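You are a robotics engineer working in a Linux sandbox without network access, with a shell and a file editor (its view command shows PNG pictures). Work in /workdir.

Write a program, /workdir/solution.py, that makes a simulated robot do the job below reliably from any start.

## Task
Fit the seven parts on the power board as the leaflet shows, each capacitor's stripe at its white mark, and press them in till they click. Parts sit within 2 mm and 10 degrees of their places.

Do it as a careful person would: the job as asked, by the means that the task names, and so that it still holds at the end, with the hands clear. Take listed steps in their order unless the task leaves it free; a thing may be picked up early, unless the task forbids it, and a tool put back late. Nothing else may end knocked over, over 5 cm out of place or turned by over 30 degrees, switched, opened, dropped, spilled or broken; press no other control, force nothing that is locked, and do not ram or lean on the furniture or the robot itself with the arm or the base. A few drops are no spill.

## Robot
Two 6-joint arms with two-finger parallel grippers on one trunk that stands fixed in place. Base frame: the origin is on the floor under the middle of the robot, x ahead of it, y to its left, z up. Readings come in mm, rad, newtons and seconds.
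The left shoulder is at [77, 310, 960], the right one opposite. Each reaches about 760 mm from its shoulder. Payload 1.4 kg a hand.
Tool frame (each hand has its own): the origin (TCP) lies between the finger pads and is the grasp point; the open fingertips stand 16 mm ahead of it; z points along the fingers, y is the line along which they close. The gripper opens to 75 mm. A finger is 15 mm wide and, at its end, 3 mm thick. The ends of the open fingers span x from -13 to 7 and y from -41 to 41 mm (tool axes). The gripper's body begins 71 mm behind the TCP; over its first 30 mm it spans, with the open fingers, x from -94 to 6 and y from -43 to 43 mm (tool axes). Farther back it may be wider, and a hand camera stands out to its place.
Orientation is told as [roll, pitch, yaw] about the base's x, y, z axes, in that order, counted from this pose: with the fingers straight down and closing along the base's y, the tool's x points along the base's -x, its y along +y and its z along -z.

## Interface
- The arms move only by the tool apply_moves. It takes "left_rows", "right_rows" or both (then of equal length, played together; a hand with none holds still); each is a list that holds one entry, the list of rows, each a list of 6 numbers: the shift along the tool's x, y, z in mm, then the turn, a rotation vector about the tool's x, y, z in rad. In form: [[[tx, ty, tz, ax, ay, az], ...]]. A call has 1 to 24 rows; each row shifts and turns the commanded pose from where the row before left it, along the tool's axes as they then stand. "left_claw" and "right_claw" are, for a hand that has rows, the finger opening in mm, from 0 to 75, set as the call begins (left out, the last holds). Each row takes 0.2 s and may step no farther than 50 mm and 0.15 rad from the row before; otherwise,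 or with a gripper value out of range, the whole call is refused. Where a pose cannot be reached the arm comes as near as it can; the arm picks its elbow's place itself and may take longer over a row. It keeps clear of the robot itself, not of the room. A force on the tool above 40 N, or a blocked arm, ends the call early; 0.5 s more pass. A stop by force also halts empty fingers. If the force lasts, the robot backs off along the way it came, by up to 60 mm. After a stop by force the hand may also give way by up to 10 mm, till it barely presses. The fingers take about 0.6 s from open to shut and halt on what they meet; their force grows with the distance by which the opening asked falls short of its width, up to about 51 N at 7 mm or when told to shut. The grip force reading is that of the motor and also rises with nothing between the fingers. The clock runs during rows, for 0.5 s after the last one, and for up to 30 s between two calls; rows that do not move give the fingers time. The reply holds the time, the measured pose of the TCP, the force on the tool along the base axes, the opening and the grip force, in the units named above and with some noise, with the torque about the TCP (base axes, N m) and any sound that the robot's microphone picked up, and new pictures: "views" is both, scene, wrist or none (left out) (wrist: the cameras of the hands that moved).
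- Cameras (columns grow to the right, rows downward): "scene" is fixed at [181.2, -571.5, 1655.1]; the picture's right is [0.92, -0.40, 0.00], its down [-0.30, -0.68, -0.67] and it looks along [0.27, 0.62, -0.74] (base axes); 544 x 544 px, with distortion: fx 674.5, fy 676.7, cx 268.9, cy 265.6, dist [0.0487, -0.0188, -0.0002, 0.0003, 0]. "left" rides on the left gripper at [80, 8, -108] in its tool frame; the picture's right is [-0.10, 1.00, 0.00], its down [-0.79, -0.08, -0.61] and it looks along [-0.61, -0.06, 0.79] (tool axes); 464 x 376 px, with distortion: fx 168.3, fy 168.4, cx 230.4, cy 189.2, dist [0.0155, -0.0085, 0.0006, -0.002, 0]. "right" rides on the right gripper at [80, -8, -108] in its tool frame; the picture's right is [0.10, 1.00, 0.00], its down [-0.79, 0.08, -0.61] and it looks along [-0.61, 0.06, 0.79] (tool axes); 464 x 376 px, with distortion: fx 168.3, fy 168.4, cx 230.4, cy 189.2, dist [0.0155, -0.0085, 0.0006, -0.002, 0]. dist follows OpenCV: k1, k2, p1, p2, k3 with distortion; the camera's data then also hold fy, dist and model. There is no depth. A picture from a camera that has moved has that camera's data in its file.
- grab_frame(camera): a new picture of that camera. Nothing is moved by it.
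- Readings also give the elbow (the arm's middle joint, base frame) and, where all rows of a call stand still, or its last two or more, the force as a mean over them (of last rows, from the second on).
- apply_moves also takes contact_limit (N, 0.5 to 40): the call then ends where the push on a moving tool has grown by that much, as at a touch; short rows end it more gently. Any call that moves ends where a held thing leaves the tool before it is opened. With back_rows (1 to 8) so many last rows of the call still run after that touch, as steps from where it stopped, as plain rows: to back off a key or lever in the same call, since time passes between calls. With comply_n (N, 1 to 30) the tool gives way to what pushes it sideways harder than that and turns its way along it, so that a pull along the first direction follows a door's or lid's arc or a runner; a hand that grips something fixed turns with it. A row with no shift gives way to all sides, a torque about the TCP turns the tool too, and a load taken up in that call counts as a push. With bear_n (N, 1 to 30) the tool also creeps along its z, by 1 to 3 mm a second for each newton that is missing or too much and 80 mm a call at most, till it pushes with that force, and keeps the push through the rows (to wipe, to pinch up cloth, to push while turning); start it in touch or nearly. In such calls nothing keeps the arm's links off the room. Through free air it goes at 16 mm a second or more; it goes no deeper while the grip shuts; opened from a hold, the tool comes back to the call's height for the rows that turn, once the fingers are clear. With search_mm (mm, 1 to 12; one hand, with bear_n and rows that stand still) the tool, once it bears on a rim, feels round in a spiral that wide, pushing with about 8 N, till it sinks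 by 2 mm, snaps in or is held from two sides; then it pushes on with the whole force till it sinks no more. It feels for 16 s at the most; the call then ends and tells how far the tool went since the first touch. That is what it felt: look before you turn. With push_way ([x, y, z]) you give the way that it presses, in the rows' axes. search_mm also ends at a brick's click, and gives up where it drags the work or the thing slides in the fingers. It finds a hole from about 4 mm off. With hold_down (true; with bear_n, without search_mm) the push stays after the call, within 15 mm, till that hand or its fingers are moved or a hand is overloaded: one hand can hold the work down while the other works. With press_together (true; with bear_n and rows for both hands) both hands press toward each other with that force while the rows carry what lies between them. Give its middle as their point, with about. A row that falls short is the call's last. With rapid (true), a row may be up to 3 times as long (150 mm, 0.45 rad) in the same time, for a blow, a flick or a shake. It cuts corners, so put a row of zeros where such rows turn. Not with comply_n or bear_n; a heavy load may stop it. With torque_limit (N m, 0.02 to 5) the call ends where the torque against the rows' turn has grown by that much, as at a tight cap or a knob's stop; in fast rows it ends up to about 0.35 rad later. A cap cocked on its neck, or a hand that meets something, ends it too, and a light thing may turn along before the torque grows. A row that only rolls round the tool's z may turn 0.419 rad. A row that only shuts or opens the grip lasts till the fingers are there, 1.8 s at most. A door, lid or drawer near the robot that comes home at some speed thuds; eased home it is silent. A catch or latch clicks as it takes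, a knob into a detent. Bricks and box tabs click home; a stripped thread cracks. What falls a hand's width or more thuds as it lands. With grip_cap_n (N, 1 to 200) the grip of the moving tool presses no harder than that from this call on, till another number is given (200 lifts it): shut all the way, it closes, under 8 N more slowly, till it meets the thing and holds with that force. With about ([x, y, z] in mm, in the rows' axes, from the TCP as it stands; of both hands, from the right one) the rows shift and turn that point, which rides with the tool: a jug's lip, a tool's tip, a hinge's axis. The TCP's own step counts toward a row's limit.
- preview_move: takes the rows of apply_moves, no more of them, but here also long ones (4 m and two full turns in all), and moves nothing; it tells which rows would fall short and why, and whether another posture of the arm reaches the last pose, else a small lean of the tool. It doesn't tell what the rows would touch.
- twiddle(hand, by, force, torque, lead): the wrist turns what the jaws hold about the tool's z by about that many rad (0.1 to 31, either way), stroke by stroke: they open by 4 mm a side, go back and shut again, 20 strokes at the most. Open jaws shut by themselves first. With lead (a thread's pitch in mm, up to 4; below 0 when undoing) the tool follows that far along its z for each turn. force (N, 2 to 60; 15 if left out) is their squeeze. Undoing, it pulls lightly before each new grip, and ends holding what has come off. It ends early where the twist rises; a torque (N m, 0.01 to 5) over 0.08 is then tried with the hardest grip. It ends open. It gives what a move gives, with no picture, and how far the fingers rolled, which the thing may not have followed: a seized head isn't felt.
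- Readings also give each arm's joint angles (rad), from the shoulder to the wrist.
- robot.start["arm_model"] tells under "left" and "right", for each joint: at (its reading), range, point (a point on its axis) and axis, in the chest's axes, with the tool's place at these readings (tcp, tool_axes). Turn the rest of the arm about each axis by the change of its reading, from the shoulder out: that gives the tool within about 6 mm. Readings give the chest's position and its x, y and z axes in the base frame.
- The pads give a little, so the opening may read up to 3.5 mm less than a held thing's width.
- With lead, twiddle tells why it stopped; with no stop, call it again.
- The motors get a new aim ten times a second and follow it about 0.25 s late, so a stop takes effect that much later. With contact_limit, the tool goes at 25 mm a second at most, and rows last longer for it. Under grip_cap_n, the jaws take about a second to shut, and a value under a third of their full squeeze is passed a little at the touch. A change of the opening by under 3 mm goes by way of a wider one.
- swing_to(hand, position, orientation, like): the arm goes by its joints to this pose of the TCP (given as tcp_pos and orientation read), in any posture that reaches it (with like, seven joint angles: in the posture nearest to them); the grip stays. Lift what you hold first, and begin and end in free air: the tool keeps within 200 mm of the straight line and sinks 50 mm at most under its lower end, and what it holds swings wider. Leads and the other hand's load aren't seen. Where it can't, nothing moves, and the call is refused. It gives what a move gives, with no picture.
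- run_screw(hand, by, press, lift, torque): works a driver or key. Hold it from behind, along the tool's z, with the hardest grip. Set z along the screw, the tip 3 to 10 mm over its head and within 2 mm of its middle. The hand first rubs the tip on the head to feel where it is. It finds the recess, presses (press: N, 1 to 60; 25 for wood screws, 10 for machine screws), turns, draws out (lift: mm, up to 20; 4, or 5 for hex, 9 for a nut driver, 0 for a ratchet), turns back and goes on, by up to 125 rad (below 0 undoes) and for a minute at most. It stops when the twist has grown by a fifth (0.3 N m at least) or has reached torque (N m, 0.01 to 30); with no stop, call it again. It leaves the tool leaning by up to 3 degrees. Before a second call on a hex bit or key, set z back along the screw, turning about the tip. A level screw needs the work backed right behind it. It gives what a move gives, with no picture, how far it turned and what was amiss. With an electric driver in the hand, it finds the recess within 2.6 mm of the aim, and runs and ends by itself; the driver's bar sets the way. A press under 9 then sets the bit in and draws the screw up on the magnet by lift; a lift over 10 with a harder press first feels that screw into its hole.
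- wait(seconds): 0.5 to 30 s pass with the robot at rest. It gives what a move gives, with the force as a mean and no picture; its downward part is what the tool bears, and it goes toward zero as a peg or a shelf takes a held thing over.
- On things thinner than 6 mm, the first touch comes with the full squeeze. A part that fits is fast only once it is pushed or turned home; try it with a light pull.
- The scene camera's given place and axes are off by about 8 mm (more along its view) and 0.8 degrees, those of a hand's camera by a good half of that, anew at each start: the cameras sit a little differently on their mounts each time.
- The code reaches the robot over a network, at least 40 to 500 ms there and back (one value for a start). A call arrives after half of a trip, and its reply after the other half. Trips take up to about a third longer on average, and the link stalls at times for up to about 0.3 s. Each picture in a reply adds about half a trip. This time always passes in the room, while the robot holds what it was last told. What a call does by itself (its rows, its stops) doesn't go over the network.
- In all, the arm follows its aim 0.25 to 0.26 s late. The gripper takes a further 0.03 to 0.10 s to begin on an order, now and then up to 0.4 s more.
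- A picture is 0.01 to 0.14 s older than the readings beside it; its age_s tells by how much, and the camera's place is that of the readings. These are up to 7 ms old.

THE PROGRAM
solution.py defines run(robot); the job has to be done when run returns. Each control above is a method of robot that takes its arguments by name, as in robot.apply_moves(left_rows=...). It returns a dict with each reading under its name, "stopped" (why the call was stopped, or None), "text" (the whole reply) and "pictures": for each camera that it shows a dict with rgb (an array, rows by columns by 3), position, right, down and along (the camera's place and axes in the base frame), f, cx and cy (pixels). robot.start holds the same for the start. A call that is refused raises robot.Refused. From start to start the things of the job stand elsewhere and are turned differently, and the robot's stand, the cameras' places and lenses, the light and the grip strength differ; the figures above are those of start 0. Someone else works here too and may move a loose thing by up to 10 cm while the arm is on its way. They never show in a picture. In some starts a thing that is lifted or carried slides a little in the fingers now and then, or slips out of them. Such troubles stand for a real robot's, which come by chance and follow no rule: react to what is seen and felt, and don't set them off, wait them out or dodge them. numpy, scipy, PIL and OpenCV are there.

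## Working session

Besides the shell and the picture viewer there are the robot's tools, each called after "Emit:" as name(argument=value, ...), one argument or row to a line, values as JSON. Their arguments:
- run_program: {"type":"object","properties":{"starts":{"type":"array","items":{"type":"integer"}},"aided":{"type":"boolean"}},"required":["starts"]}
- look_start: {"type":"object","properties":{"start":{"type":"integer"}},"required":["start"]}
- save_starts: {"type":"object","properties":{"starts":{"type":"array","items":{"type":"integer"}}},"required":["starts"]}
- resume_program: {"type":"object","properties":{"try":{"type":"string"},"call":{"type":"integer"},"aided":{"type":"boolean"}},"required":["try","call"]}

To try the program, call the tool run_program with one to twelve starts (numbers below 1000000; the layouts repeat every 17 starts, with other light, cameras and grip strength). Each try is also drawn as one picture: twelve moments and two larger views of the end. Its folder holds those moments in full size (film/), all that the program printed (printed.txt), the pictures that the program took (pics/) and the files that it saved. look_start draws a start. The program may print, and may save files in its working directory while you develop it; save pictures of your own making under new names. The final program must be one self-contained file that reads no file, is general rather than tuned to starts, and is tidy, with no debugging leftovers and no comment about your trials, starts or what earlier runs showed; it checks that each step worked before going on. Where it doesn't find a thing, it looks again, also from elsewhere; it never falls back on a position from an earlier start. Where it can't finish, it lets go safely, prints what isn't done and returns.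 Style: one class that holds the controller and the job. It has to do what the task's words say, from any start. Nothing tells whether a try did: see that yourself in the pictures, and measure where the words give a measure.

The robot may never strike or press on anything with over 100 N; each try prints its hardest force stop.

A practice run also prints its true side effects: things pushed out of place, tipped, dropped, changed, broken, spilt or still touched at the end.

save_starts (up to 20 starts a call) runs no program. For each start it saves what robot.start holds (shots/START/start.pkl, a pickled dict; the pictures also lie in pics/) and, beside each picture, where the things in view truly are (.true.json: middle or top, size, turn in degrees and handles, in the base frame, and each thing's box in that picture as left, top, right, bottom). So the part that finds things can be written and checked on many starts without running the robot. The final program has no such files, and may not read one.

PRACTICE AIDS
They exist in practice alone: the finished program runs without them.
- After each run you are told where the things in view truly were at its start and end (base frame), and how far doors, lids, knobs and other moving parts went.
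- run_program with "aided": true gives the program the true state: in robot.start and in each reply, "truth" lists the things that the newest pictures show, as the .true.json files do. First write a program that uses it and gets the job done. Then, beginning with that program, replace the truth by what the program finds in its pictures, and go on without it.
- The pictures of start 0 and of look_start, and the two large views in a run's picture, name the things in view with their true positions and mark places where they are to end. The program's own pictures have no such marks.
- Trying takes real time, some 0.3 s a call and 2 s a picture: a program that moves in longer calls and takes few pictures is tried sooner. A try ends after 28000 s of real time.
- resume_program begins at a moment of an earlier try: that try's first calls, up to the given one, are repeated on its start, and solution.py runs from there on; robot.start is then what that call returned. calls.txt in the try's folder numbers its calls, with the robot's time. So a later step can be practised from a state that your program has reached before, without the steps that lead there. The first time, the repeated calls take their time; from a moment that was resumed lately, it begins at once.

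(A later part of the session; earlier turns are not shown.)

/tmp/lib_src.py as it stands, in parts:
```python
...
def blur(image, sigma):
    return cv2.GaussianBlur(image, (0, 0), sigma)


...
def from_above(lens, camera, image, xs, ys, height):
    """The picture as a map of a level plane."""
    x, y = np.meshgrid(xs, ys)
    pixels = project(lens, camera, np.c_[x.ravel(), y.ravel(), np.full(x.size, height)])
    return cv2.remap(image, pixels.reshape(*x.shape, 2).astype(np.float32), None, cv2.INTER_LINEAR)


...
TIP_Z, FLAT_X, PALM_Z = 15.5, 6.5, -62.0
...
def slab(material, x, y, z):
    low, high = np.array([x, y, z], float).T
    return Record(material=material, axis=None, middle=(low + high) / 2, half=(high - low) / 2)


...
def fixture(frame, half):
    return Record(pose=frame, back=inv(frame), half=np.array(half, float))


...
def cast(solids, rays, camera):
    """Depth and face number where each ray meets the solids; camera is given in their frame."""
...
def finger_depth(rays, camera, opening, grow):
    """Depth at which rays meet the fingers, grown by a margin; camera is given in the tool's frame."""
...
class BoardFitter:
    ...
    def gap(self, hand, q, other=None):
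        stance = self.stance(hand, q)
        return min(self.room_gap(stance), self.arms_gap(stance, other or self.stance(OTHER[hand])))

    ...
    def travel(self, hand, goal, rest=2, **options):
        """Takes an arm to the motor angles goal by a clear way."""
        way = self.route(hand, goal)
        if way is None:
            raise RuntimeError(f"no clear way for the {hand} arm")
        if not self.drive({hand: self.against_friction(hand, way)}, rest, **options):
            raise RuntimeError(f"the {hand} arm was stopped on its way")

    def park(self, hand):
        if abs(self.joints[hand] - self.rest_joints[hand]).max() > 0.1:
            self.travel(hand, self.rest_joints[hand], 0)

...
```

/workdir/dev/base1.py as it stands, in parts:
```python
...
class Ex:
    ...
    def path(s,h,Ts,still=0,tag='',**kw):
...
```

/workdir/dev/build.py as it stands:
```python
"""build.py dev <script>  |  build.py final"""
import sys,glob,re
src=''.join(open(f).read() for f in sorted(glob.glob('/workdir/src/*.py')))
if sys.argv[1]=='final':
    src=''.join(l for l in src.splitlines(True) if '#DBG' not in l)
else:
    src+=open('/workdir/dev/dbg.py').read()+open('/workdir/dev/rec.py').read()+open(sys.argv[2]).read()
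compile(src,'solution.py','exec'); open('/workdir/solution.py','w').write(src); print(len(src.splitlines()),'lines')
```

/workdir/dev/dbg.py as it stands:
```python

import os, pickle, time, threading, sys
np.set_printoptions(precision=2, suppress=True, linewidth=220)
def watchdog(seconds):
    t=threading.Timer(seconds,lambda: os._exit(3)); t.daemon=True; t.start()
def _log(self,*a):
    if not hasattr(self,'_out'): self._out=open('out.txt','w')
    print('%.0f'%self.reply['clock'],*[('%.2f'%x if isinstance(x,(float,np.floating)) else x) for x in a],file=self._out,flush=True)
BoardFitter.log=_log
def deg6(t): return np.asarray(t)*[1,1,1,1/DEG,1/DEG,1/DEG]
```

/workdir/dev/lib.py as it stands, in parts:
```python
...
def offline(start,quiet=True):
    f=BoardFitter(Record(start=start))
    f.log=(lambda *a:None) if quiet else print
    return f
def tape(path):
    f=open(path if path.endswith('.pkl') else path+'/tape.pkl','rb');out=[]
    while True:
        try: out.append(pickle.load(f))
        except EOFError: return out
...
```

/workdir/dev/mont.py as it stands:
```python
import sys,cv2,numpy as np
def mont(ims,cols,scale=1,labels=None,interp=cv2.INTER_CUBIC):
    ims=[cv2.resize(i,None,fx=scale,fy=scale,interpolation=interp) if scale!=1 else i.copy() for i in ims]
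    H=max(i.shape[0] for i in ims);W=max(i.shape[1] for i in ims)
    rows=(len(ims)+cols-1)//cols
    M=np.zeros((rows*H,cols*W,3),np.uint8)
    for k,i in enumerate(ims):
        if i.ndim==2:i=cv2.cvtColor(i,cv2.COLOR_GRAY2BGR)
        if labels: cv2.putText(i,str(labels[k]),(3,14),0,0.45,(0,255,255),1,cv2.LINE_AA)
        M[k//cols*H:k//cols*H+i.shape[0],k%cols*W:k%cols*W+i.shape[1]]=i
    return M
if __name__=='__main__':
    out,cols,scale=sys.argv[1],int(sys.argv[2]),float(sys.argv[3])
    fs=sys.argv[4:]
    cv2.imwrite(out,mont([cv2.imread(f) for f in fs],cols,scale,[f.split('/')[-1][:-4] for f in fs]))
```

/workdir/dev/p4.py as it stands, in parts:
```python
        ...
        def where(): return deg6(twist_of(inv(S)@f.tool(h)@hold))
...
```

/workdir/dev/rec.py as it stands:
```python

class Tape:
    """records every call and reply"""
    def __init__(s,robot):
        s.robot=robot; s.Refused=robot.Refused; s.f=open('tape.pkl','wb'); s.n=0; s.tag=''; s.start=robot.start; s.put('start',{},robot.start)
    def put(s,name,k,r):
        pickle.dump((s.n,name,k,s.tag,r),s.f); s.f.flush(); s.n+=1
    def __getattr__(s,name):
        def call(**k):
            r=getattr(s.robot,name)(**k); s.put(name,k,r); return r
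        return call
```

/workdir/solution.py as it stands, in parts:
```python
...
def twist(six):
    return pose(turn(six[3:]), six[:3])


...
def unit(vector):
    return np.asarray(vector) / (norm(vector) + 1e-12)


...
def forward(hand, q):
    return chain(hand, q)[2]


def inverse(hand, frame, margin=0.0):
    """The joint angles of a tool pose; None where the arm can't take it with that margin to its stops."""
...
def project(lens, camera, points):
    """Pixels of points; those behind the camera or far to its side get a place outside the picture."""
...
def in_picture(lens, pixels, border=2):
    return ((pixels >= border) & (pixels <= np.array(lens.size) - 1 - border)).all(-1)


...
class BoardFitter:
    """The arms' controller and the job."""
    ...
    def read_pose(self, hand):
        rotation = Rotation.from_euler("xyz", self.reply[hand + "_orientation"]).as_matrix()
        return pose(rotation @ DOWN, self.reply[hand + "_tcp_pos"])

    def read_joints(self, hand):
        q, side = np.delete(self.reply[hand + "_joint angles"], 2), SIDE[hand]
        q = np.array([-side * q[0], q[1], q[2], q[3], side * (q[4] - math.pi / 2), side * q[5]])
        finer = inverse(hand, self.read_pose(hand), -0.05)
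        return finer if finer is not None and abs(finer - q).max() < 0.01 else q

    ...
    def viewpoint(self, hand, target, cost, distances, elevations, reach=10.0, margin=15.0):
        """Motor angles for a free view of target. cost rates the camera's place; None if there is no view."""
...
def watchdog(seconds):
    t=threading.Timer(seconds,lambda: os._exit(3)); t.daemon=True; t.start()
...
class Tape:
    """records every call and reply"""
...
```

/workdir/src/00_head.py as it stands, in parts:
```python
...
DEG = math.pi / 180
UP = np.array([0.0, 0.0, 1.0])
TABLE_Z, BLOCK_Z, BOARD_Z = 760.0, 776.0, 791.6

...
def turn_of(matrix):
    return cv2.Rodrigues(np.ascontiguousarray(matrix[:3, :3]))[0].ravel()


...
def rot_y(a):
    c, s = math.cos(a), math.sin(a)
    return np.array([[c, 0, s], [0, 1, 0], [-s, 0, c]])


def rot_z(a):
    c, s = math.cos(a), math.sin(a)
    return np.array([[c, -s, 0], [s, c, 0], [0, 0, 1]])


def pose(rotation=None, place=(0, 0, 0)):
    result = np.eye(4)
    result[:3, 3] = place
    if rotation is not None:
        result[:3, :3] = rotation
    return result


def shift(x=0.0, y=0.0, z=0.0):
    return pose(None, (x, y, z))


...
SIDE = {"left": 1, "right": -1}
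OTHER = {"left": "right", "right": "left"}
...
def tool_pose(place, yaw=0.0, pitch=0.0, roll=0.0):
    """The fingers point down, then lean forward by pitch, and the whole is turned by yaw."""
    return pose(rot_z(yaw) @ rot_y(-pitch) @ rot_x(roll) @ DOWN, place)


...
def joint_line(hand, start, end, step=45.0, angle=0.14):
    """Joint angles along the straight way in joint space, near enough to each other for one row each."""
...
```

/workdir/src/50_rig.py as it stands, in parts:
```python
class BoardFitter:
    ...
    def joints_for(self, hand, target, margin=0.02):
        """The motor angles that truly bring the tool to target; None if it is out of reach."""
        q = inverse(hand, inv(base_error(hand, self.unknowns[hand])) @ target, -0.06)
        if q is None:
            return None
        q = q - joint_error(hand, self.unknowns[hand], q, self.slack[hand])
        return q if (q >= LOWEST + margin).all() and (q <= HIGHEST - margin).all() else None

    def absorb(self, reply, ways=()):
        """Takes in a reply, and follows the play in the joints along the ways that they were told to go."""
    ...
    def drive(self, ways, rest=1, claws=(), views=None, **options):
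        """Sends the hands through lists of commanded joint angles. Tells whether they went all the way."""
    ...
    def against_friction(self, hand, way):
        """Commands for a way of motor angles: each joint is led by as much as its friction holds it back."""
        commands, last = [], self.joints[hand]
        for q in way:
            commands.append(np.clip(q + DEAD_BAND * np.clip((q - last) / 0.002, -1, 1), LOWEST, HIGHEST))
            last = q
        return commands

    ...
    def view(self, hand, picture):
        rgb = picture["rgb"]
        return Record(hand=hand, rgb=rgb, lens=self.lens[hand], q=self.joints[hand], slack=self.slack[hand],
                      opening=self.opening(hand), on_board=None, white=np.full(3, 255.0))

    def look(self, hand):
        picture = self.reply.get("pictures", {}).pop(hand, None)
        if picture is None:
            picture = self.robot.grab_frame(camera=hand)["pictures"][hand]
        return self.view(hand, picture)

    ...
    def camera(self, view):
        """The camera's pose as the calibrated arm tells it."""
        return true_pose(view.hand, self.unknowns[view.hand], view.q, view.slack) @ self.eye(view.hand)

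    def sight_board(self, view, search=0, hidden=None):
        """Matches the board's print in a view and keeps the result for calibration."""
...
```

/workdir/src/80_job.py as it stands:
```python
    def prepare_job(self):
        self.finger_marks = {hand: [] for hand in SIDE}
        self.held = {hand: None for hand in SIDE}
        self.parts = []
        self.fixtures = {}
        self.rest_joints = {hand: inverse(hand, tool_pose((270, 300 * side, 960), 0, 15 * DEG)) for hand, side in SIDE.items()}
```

View /tmp/m.png

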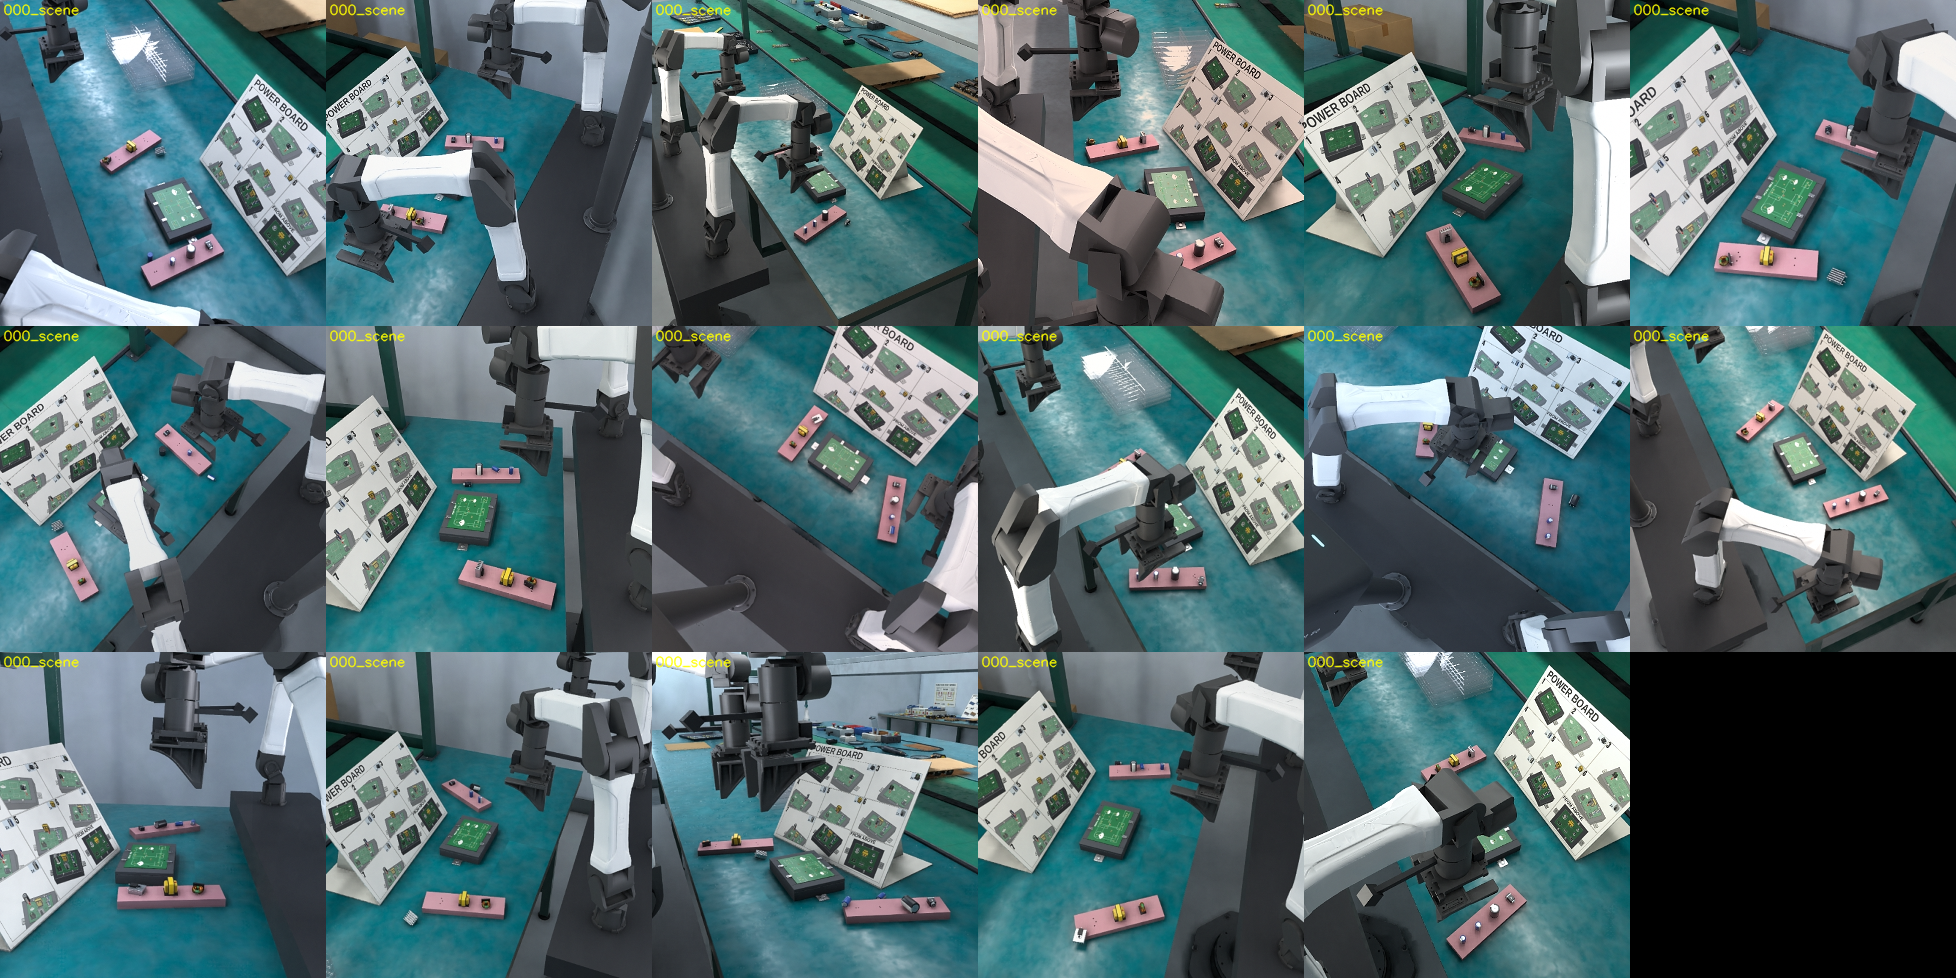

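```bash
cd /workdir; cat > src/45_map.py <<'E'
# ---------------------------------------------------------------- maps of the table

MAP_STEP = 2.0
MAP_X, MAP_Y = np.arange(170, 860, MAP_STEP), np.arange(-520, 520, MAP_STEP)


def ramp(values, low, high):
    return np.clip((values - low) / (high - low), 0, 1)


def hues(view):
    """Brightness, green over red and blue over green of each pixel."""
    rgb = blur(view.rgb.astype(np.float32), 0.6) / view.white.astype(np.float32) + 0.02
    r, g, b = np.log(rgb).transpose(2, 0, 1)
    return rgb.mean(2), g - r, b - g


def teal_share(view):
    light, green, blue = hues(view)
    return ramp(green, 0.1, 0.2) * ramp(blue, -0.25, -0.15) * ramp(blue - 0.25 * green, 0.28, 0.18) * ramp(light, 0.08, 0.14)


def pink_share(view):
    light, green, blue = hues(view)
    return ramp(green, -0.08, -0.16) * ramp(blue, -0.1, -0.03) * ramp(light, 0.15, 0.25)


def board_share(view):
    _, green, blue = hues(view)
    return ramp(green, 0.05, 0.15) * ramp(blue, -0.1, -0.2)


def paper_share(view):
    light, green, blue = hues(view)
    return ramp(light, 0.36, 0.48) * ramp(abs(green), 0.2, 0.12) * ramp(abs(blue), 0.25, 0.15)


def best_box(evidence, length, width, yaws, rims=(10, 10, 10)):
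    """The rectangle of a map that holds the most evidence against that on its rims (front, back, ends).

    Gives its contrast and its pose, whose y runs along its length."""
    def mean_over(image, along, across, offset=0.0):
        size = round(along / MAP_STEP / 2) * 2 + 1, round(across / MAP_STEP / 2) * 2 + 1
        total = cv2.boxFilter(image, -1, size[::-1], normalize=False, borderType=cv2.BORDER_CONSTANT)
        return np.roll(total, -round(offset / MAP_STEP), 1), size[0] * size[1]

    front, back, ends = rims
    middle, best = np.array([len(MAP_X) - 1, len(MAP_Y) - 1]) / 2, (-1.0, None)
    for yaw in yaws:
        spin = rot_z(yaw)[:2, :2]
        warp = np.c_[spin, middle - spin @ (middle + (100, 0))]
        turned = cv2.warpAffine(evidence, warp, (len(MAP_X) + 200, len(MAP_Y)), flags=cv2.INTER_LINEAR | cv2.WARP_INVERSE_MAP)
        inner, cells = mean_over(turned, length, width)
        outer, more = mean_over(turned, length + 2 * ends, width + front + back, (back - front) / 2)
        score = inner / cells - (outer - inner) / (more - cells)
        row, column = np.unravel_index(score.argmax(), score.shape)
        if score.max() > best[0]:
            x, y = warp @ (column, row, 1) * MAP_STEP + (MAP_X[0], MAP_Y[0])
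            best = (score.max(), pose(rot_z(yaw), (x, y, TABLE_Z)))
    return best


def map_points(height=TABLE_Z):
    x, y = np.meshgrid(MAP_X, MAP_Y)
    return np.dstack([x, y, np.full(x.shape, height)])


E
cat > src/65_survey.py <<'E'
    # ------------------------------------------------------------ the survey of the table

    def own_hand(self, view, grow=2.5):
        """Depth at which a view's rays meet its own hand."""
        rays, eye = view.lens.rays, self.eye(view.hand)
        palm = slab("black", (-100, FLAT_X + grow), (-70, 70), (-100, PALM_Z + grow))
        return np.minimum(finger_depth(rays, eye, view.opening, grow), cast([palm], rays, eye)[0])

    def table_map(self, views, share, height):
        """For each view, a map of a level plane that tells the share of a colour; nan where it isn't seen."""
        maps = []
        for view in views:
            if view.hand_depth is None:
                view.hand_depth = self.own_hand(view).astype(np.float16)
            image = np.where(view.hand_depth < np.inf, 0, 1 + share(view)).astype(np.float32)
            seen = from_above(view.lens, self.camera(view), np.dstack([image, np.float32(image > 0)]), MAP_X, MAP_Y, height)
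            maps.append(np.where(seen[..., 1] > 0.99, seen[..., 0] - 1, np.nan))
        return np.array(maps)

    def mean_map(self, views, share, height):
        maps = self.table_map(views, share, height)
        return (np.nansum(maps, 0) / np.maximum(np.isfinite(maps).sum(0), 1)).astype(np.float32)

    def camera_at(self, hand, place, yaw, pitch, roll=0.0):
        """Motor angles that bring the camera to a place, with the tool turned by these degrees."""
        rotation = tool_pose(place, yaw * DEG, pitch * DEG, roll * DEG)[:3, :3]
        return self.joints_for(hand, pose(rotation, place - rotation @ self.eye(hand)[:3, 3]))

    def find_board(self):
        """Looks for the board with both hands, from several places if need be. Gives the views that show it."""
        for back, aside, yaw in ((280, 140, 15), (250, 200, 40), (250, 230, -10)):
            ways = {hand: joint_line(hand, self.joints[hand], self.camera_at(hand, (back, aside * side, 1040), -yaw * side, 18))
                    for hand, side in SIDE.items()}
            self.drive({hand: self.against_friction(hand, way) for hand, way in ways.items()}, 2, views="wrist")
            views = [self.look(hand) for hand in SIDE]
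            for view in views:
                green = self.mean_map([view], board_share, BOARD_Z) * (MAP_X < 660) * (abs(MAP_Y) < 260)[:, None]
                for _ in range(3 if not self.sightings else 1):
                    if not self.sightings:
                        spot = best_box(green.astype(np.float32), 130, 85, [0.0])[1][:3, 3]
                        self.board = pose(rot_z(-90 * DEG), (spot[0], spot[1], BOARD_Z))
                        green[norm(map_points() - spot, axis=2) < 70] = 0
                    if self.sight_board(view, 30 if not self.sightings else 60):
                        break
            if self.sightings:
                return views
        raise RuntimeError("the board isn't to be seen")

    def find_leaflet(self, views):
        """Marks the room that the leaflet takes up: it leans back from the edge where its paper meets the table."""
        paper = self.mean_map(views, paper_share, TABLE_Z) - self.mean_map(views, teal_share, TABLE_Z)
        paper *= MAP_X > self.board[0, 3]
        score, edge = best_box(paper, 420, 16, np.arange(-30, 31, 1.5) * DEG, (24, 0, 16))
        self.log("leaflet", score, edge[:3, 3], turn_of(edge)[2] / DEG)  #DBG
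        if score > 0.4:
            self.fixtures["leaflet"] = fixture(edge @ shift(-10) @ pose(rot_y(23 * DEG)) @ shift(80, 0, 150), (80, 214, 155))

    def calibrate_arms(self, views):
        """Shows the board to each hand from many sides."""
        for hand, side in SIDE.items():
            self.park(OTHER[hand])
            known = sum(seen.hand == hand for seen in self.sightings)
            for bearing, elevation, distance, pitch, roll in (
                    (25, 55, 190, 0, 0), (25, 35, 190, 5, 0), (85, 40, 180, 0, 20), (70, 55, 180, 0, 0),
                    (40, 50, 170, -5, -30), (30, 65, 160, 15, 25), (-25, 50, 190, 0, 0), (-10, 60, 130, -15, -15)):
                place = self.board[:3, 3] - rot_z(-side * bearing * DEG) @ rot_y(elevation * DEG) @ (distance, 0, 0)
                q = self.camera_at(hand, place, -side * bearing, 78 - elevation + pitch, roll * side)
                if q is not None and self.gap(hand, q) > (25 if known < 3 else 12):
                    self.travel(hand, q, views="wrist")
                    views.append(self.look(hand))
                    known += self.sight_board(views[-1], 30 if known < 3 else 15)
                    self.mark_holder()
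            if known < 4:
                raise RuntimeError(f"the {hand} hand's camera doesn't make out the board")

    def mark_holder(self):
        self.fixtures["holder"] = fixture(self.board @ shift(z=-15), (84, 59, 16))

    def survey(self):
        views = [self.view(hand, self.robot.start["pictures"][hand]) for hand in SIDE]
        first = self.find_board()
        self.mark_holder()
        self.find_leaflet([view for view in first if view.on_board is not None])
        self.fixtures["unseen parts"] = fixture(shift(450, 0, TABLE_Z), (300, 450, 40))
        views += first
        self.calibrate_arms(views)
        self.find_leaflet(views)
        return views

E
python3 - <<'E'
import re
p='/workdir/src/50_rig.py';s=open(p).read()
s=s.replace("on_board=None, white=np.full(3, 255.0))","on_board=None, hand_depth=None, white=self.white[hand])")
open(p,'w').write(s)
p='/workdir/src/80_job.py';s=open(p).read()
s=s.replace("        self.parts = []\n","        self.parts = []\n        self.white = {hand: np.full(3, 255.0) for hand in SIDE}\n")
open(p,'w').write(s)
p='/workdir/src/00_head.py';s=open(p).read()
s=s.replace("776.0, 791.6","776.0, 790.0")
open(p,'w').write(s)
E
cat > dev/t21.py <<'E'
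from lib import *
# replay of first two overview pictures of old tapes
for run in ('009_start8','009_start4','009_start25','009_start42','009_start59','009_start76'):
    T=tape('../runs/'+run)[:4];f=offline(T[0][4],False);f.log=lambda *a:print('  ',*a)
    r=[t for t in T[1:] if t[4].get('pictures')][0][4]
    f.drive=lambda *a,**k:f.absorb(dict(r,pictures=dict(r['pictures'])))
    t=time.time();V=f.find_board();print(run,time.time()-t,f.board[:3,3]);f.find_leaflet([v for v in V if v.on_board is not None]);print(time.time()-t)
    if run in('009_start8','009_start4'):
        ims=[(255*f.mean_map(V,s,z)).astype(np.uint8) for s,z in((paper_share,760),(teal_share,760),(pink_share,776),(board_share,790))]
        cv2.imwrite(f'/tmp/m{run[-1]}.png',mont(ims+[v.rgb[...,::-1] for v in V],6))
E
cd dev; timeout 200 python3 t21.py; python3 mont.py /tmp/m.png 1 0.7 /tmp/m8.png /tmp/m4.png
```

```text
   sight left (np.float32(0.924009), array([ -3.68,  -7.9 , -12.43,  -0.03,   0.02,  -0.  ]))
   sight right (np.float32(0.9728055), array([ 0.51,  4.55, -6.73,  0.03,  0.02, -0.04]))
009_start8 1.251220464706421 [428.7   -2.06 790.  ]
   leaflet 1.778343 [582.78   2.83 760.  ] -5.999999999999905
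1.8366615772247314
   sight left (np.float32(0.9583384), array([ 1.15,  9.98, 11.98,  0.06, -0.02,  0.01]))
   sight right (np.float32(0.9765339), array([  2.46,  -3.51, -13.85,  -0.  ,  -0.02,   0.03]))
009_start4 1.33164644241333 [421.66   4.5  790.  ]
   leaflet 1.7564652 [517.7   99.18 760.  ] 16.5
1.7774672508239746
   sight left (np.float32(0.93663156), array([  1.39,  -3.8 , -10.37,  -0.02,   0.  ,  -0.01]))
   sight right (np.float32(0.9736734), array([-4.18,  7.14, 10.57,  0.02,  0.02, -0.05]))
009_start25 0.9873557090759277 [421.91  -7.34 790.  ]
   leaflet 1.8288163 [575.97  -4.5  760.  ] -5.999999999999905
1.406982421875
   sight left (np.float32(0.93324494), array([-3.96, -6.21, -6.67, -0.02,  0.01, -0.  ]))
   sight right (np.float32(0.9500686), array([-8.72, -2.38,  1.63,  0.02,  0.02, -0.03]))
009_start42 0.8732333183288574 [421.34   1.7  790.  ]
   leaflet 1.7968314 [575.24   7.65 760.  ] -5.999999999999905
1.2451977729797363
   sight left (np.float32(0.9363863), array([ -3.51,  -6.6 , -10.63,  -0.03,   0.01,  -0.  ]))
   sight right (np.float32(0.96717316), array([-5.44,  5.81, -0.79,  0.03,  0.01, -0.05]))
009_start59 0.8418934345245361 [425.66  -4.42 790.  ]
   leaflet 1.7798412 [580.37  -0.94 760.  ] -5.999999999999905
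1.3927485942840576
   sight left (np.float32(0.93143415), array([-0.87, -6.94, -8.31, -0.02,  0.01, -0.  ]))
   sight right (np.float32(0.9706006), array([-10.88,   5.99,   5.3 ,   0.03,   0.02,  -0.05]))
009_start76 0.8609399795532227 [427.04  -1.47 790.  ]
   leaflet 1.8085089 [582.78   2.83 760.  ] -5.999999999999905
1.250995397567749
```

View /tmp/m.png

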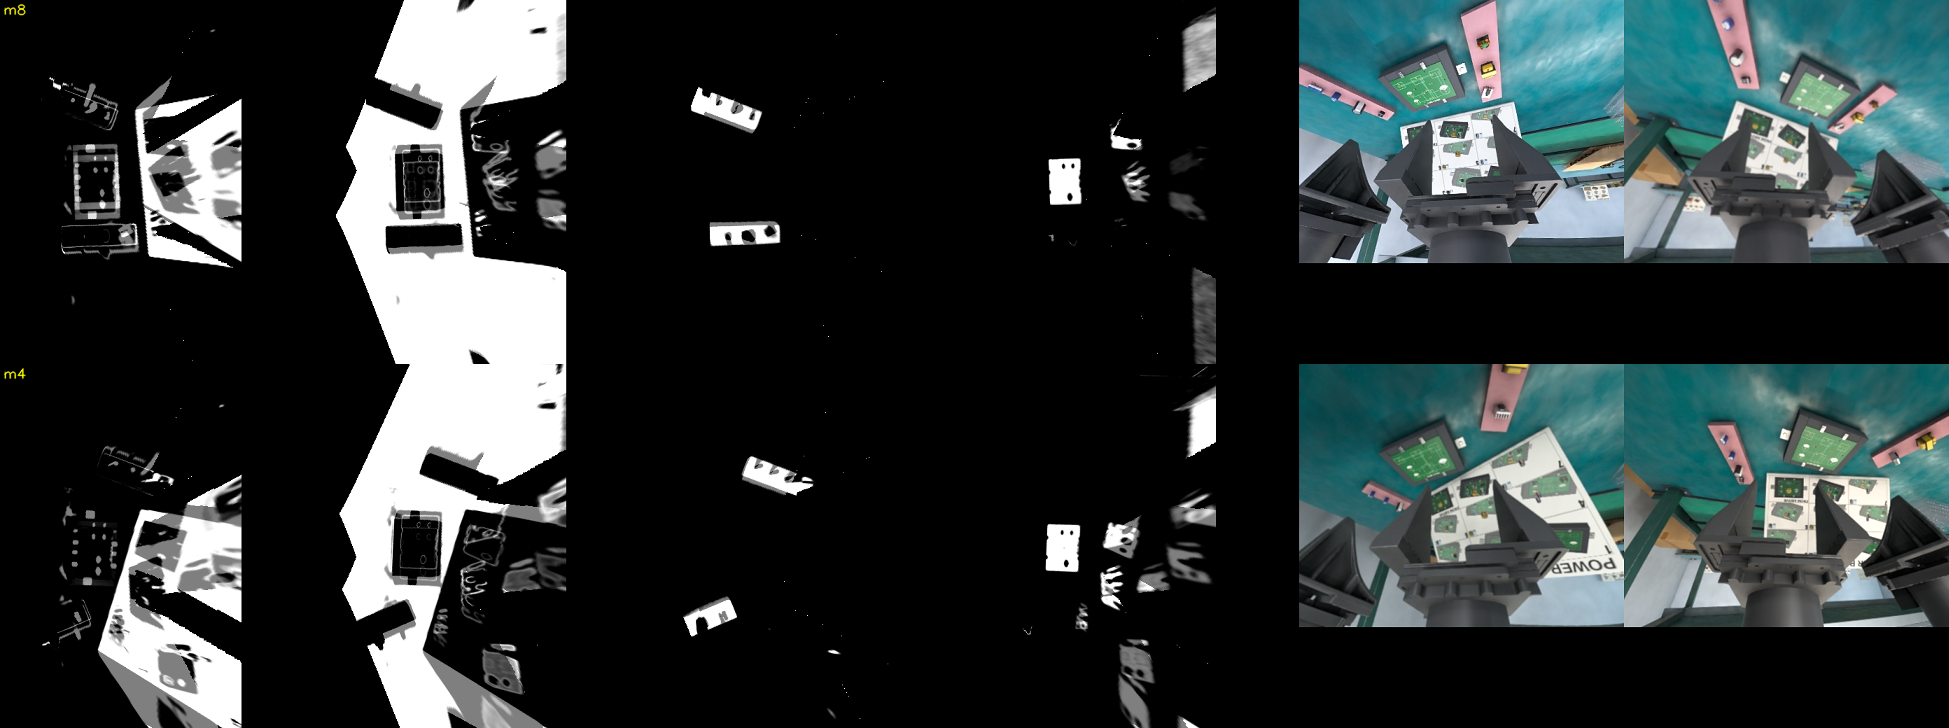

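```bash
cd /workdir; cat > dev/p5.py <<'E'
def run(robot):
    watchdog(1000)
    t=Tape(robot);f=BoardFitter(t);truth={}
    def note(r):
        for x in r.get('truth',[]):
            if any(k in x['name'] for k in('capacitor','jack','choke','transformer','heat')): truth[(x['name'],tuple(x['centre']))]=x
    note(robot.start)
    try:
        views=f.survey()
        t.tag='side'
        for h,s in SIDE.items():
            for place,yaw,pitch in (((290,170*s,990),25*s,-5),((330,400*s,980),-35*s,0)):
                q=f.camera_at(h,place,yaw,pitch)
                if q is None or f.gap(h,q)<15: f.log('!!! no side',h,place);continue
                f.travel(h,q,views='wrist');note(f.reply);v=f.look(h);f.sight_board(v)
            f.park(h)
        del f.fixtures['unseen parts']
        C=[np.array(x['centre']) for x in truth.values()];f.log(len(C),'parts')
        for k,c in enumerate(C): f.fixtures[k]=fixture(shift(*c),(25,25,24))
        f.fixtures['blocks']=fixture(shift(450,0,TABLE_Z),(300,450,18))
        t.tag='close'
        for h,s in SIDE.items():
            seen=[]
            for c in sorted([c for c in C if c[1]*s>0],key=lambda c:c[0]):
                for n in range(3):
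                    B=[unit((p-c)[:2]) for p,cam in seen if norm(p-c)<175 and in_picture(f.lens[h],project(f.lens[h],cam,c),25).all()]
                    spread=max([np.arccos(np.clip(a@b,-1,1)) for a in B for b in B]+[0])
                    if len(B)>=3 and spread>100*DEG: break
                    t0=time.time()
                    q=f.viewpoint(h,c,lambda p:norm(p-c)/70+max([unit((p-c)[:2])@b for b in B]+[-1]),(100,120,145,170),(40,52,64))
                    f.log('viewpoint',time.time()-t0,c,q is not None and (forward(h,q)@f.eye(h))[:3,3]-c)
                    if q is None: f.log('!!! noview');break
                    try: f.travel(h,q,views='wrist')
                    except RuntimeError as e: f.log('!!!',e);break
                    v=f.look(h);cam=f.camera(v);seen.append((cam[:3,3],cam))
            f.park(h)
    except RuntimeError as e: f.log('!!!',e)
    pickle.dump((f.unknowns,f.board,f.sightings,list(truth.values())),open('cal.pkl','wb'));f.log('cpu',time.process_time())
E
cat > dev/fake.py <<'E'
import sys,os,pickle,json,glob; sys.path.insert(0,'/workdir')
import solution as S, numpy as np
from scipy.spatial.transform import Rotation as Rot
class Fake:
    class Refused(Exception): pass
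    def __init__(s,st):
        s.start=pickle.load(open(f'/workdir/shots/{st%17}/start.pkl','rb'));s.n=0;s.rows=0;s.pics=0
        s.start['truth']=[t for f in glob.glob(f'/workdir/shots/{st%17}/pics/*.true.json') for t in json.load(open(f))['things']]
        s.T={h:S.pose(Rot.from_euler('xyz',s.start[h+'_orientation']).as_matrix()@S.DOWN,s.start[h+'_tcp_pos']) for h in S.SIDE}
    def rep(s):
        r=dict(s.start);r['pictures']=dict(r['pictures']);s.n+=1;r['clock']=s.n*.7+s.rows*.2
        for h,g in S.SIDE.items():
            r[h+'_tcp_pos']=s.T[h][:3,3].tolist();r[h+'_orientation']=Rot.from_matrix(s.T[h][:3,:3]@S.DOWN).as_euler('xyz').tolist()
            q=S.inverse(h,s.T[h],-.2); assert q is not None
            r[h+'_joint angles']=[-g*q[0],q[1],0,q[2],q[3],np.pi/2+g*q[4],g*q[5]]
        return r
    def apply_moves(s,**k):
        s.pics+='views' in k
        for h in S.SIDE:
            s.rows+=len(k.get(h+'_rows',[[]])[0])
            for w in k.get(h+'_rows',[[]])[0]:
                m=3 if k.get("rapid") else 1; assert np.linalg.norm(w[:3])<=50*m and np.linalg.norm(w[3:])<=.15*m
                s.T[h]=s.T[h]@S.twist(w)
        return s.rep()
    def swing_to(s,**k): return s.rep()
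    def grab_frame(s,**k): return s.rep()
    def wait(s,**k): return s.rep()
    def preview_move(s,**k): return s.rep()
BOARD={8:(426,-7),4:(421,4),16:(450,0)};LEAF={8:(582,0,-6),4:(517,99,16)}
for st in map(int,sys.argv[1:]):
    def sb(self,v,*a,**k):
        self.board=S.pose(S.rot_z(-90*S.DEG),(*BOARD.get(st%17,(450,0)),S.BOARD_Z));v.on_board=np.eye(4);self.sightings.append(S.Record(hand=v.hand));return True
    def fl(self,v):
        x,y,a=LEAF.get(st%17,(700,0,0));self.fixtures["leaflet"]=S.fixture(S.pose(S.rot_z(a*S.DEG),(x,y,760))@S.shift(-10)@S.pose(S.rot_y(23*S.DEG))@S.shift(80,0,150),(80,214,155))
    S.BoardFitter.sight_board=sb;S.BoardFitter.find_leaflet=fl
    os.makedirs(f'/tmp/f/start{st}',exist_ok=True);os.chdir(f'/tmp/f/start{st}');f=Fake(st);S.run(f);print(st,f.n,'calls',f.rows,'rows',f.pics,'pics',[l[:70] for l in open('out.txt') if '!!!' in l])
E
python3 dev/build.py dev dev/p5.py; timeout 500 python3 dev/fake.py 4 8 16; cat /tmp/f/start4/out.txt
```

```text
1246 lines
4 45 calls 602 rows 31 pics []
8 43 calls 569 rows 32 pics []
16 43 calls 565 rows 31 pics []
62 7 parts
62 viewpoint 1.23 [280. 240. 782.] [-28.39 -54.5   80.3 ]
65 viewpoint 0.34 [280. 240. 782.] [32.48 52.06 80.15]
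74 viewpoint 2.08 [280. 240. 782.] [-76.3   44.56  78.7 ]
80 viewpoint 1.31 [335. 216. 786.] [ 56.14 -32.65 132.36]
88 viewpoint 1.03 [389. 191. 788.] [46.19 43.71 81.52]
98 viewpoint 0.58 [389. 191. 788.] [ 18.13 -61.02  81.53]
112 viewpoint 0.70 [ 470. -231.  785.] [-16.53 -72.27  67.64]
116 viewpoint 0.35 [ 470. -231.  785.] [ 1.81 62.98 82.06]
124 viewpoint 0.76 [ 470. -231.  785.] [-58.18  -1.32  81.26]
132 viewpoint 0.28 [ 560. -201.  790.] [ 46.89  27.78 112.93]
136 viewpoint 0.32 [ 606. -194.  784.] [  3.43 -74.45  70.02]
144 viewpoint 0.10 [ 606. -194.  784.] [-73.14   2.2   69.01]
152 cpu 13.91
```

```bash
cd /workdir; python3 - <<'E'
import subprocess,resource
subprocess.run('timeout 200 python3 dev/fake.py 4',shell=True);print(resource.getrusage(resource.RUSAGE_CHILDREN).ru_maxrss/1e3)
E
free -m; df -h /workdir | tail -1
```

```text
4 45 calls 602 rows 31 pics []
130.344
               total        used        free      shared  buff/cache   available
Mem:            3987         340        3073          13         795        3646
Swap:              0           0           0
/dev/vda        252G  3.2G   78G   4% /
```

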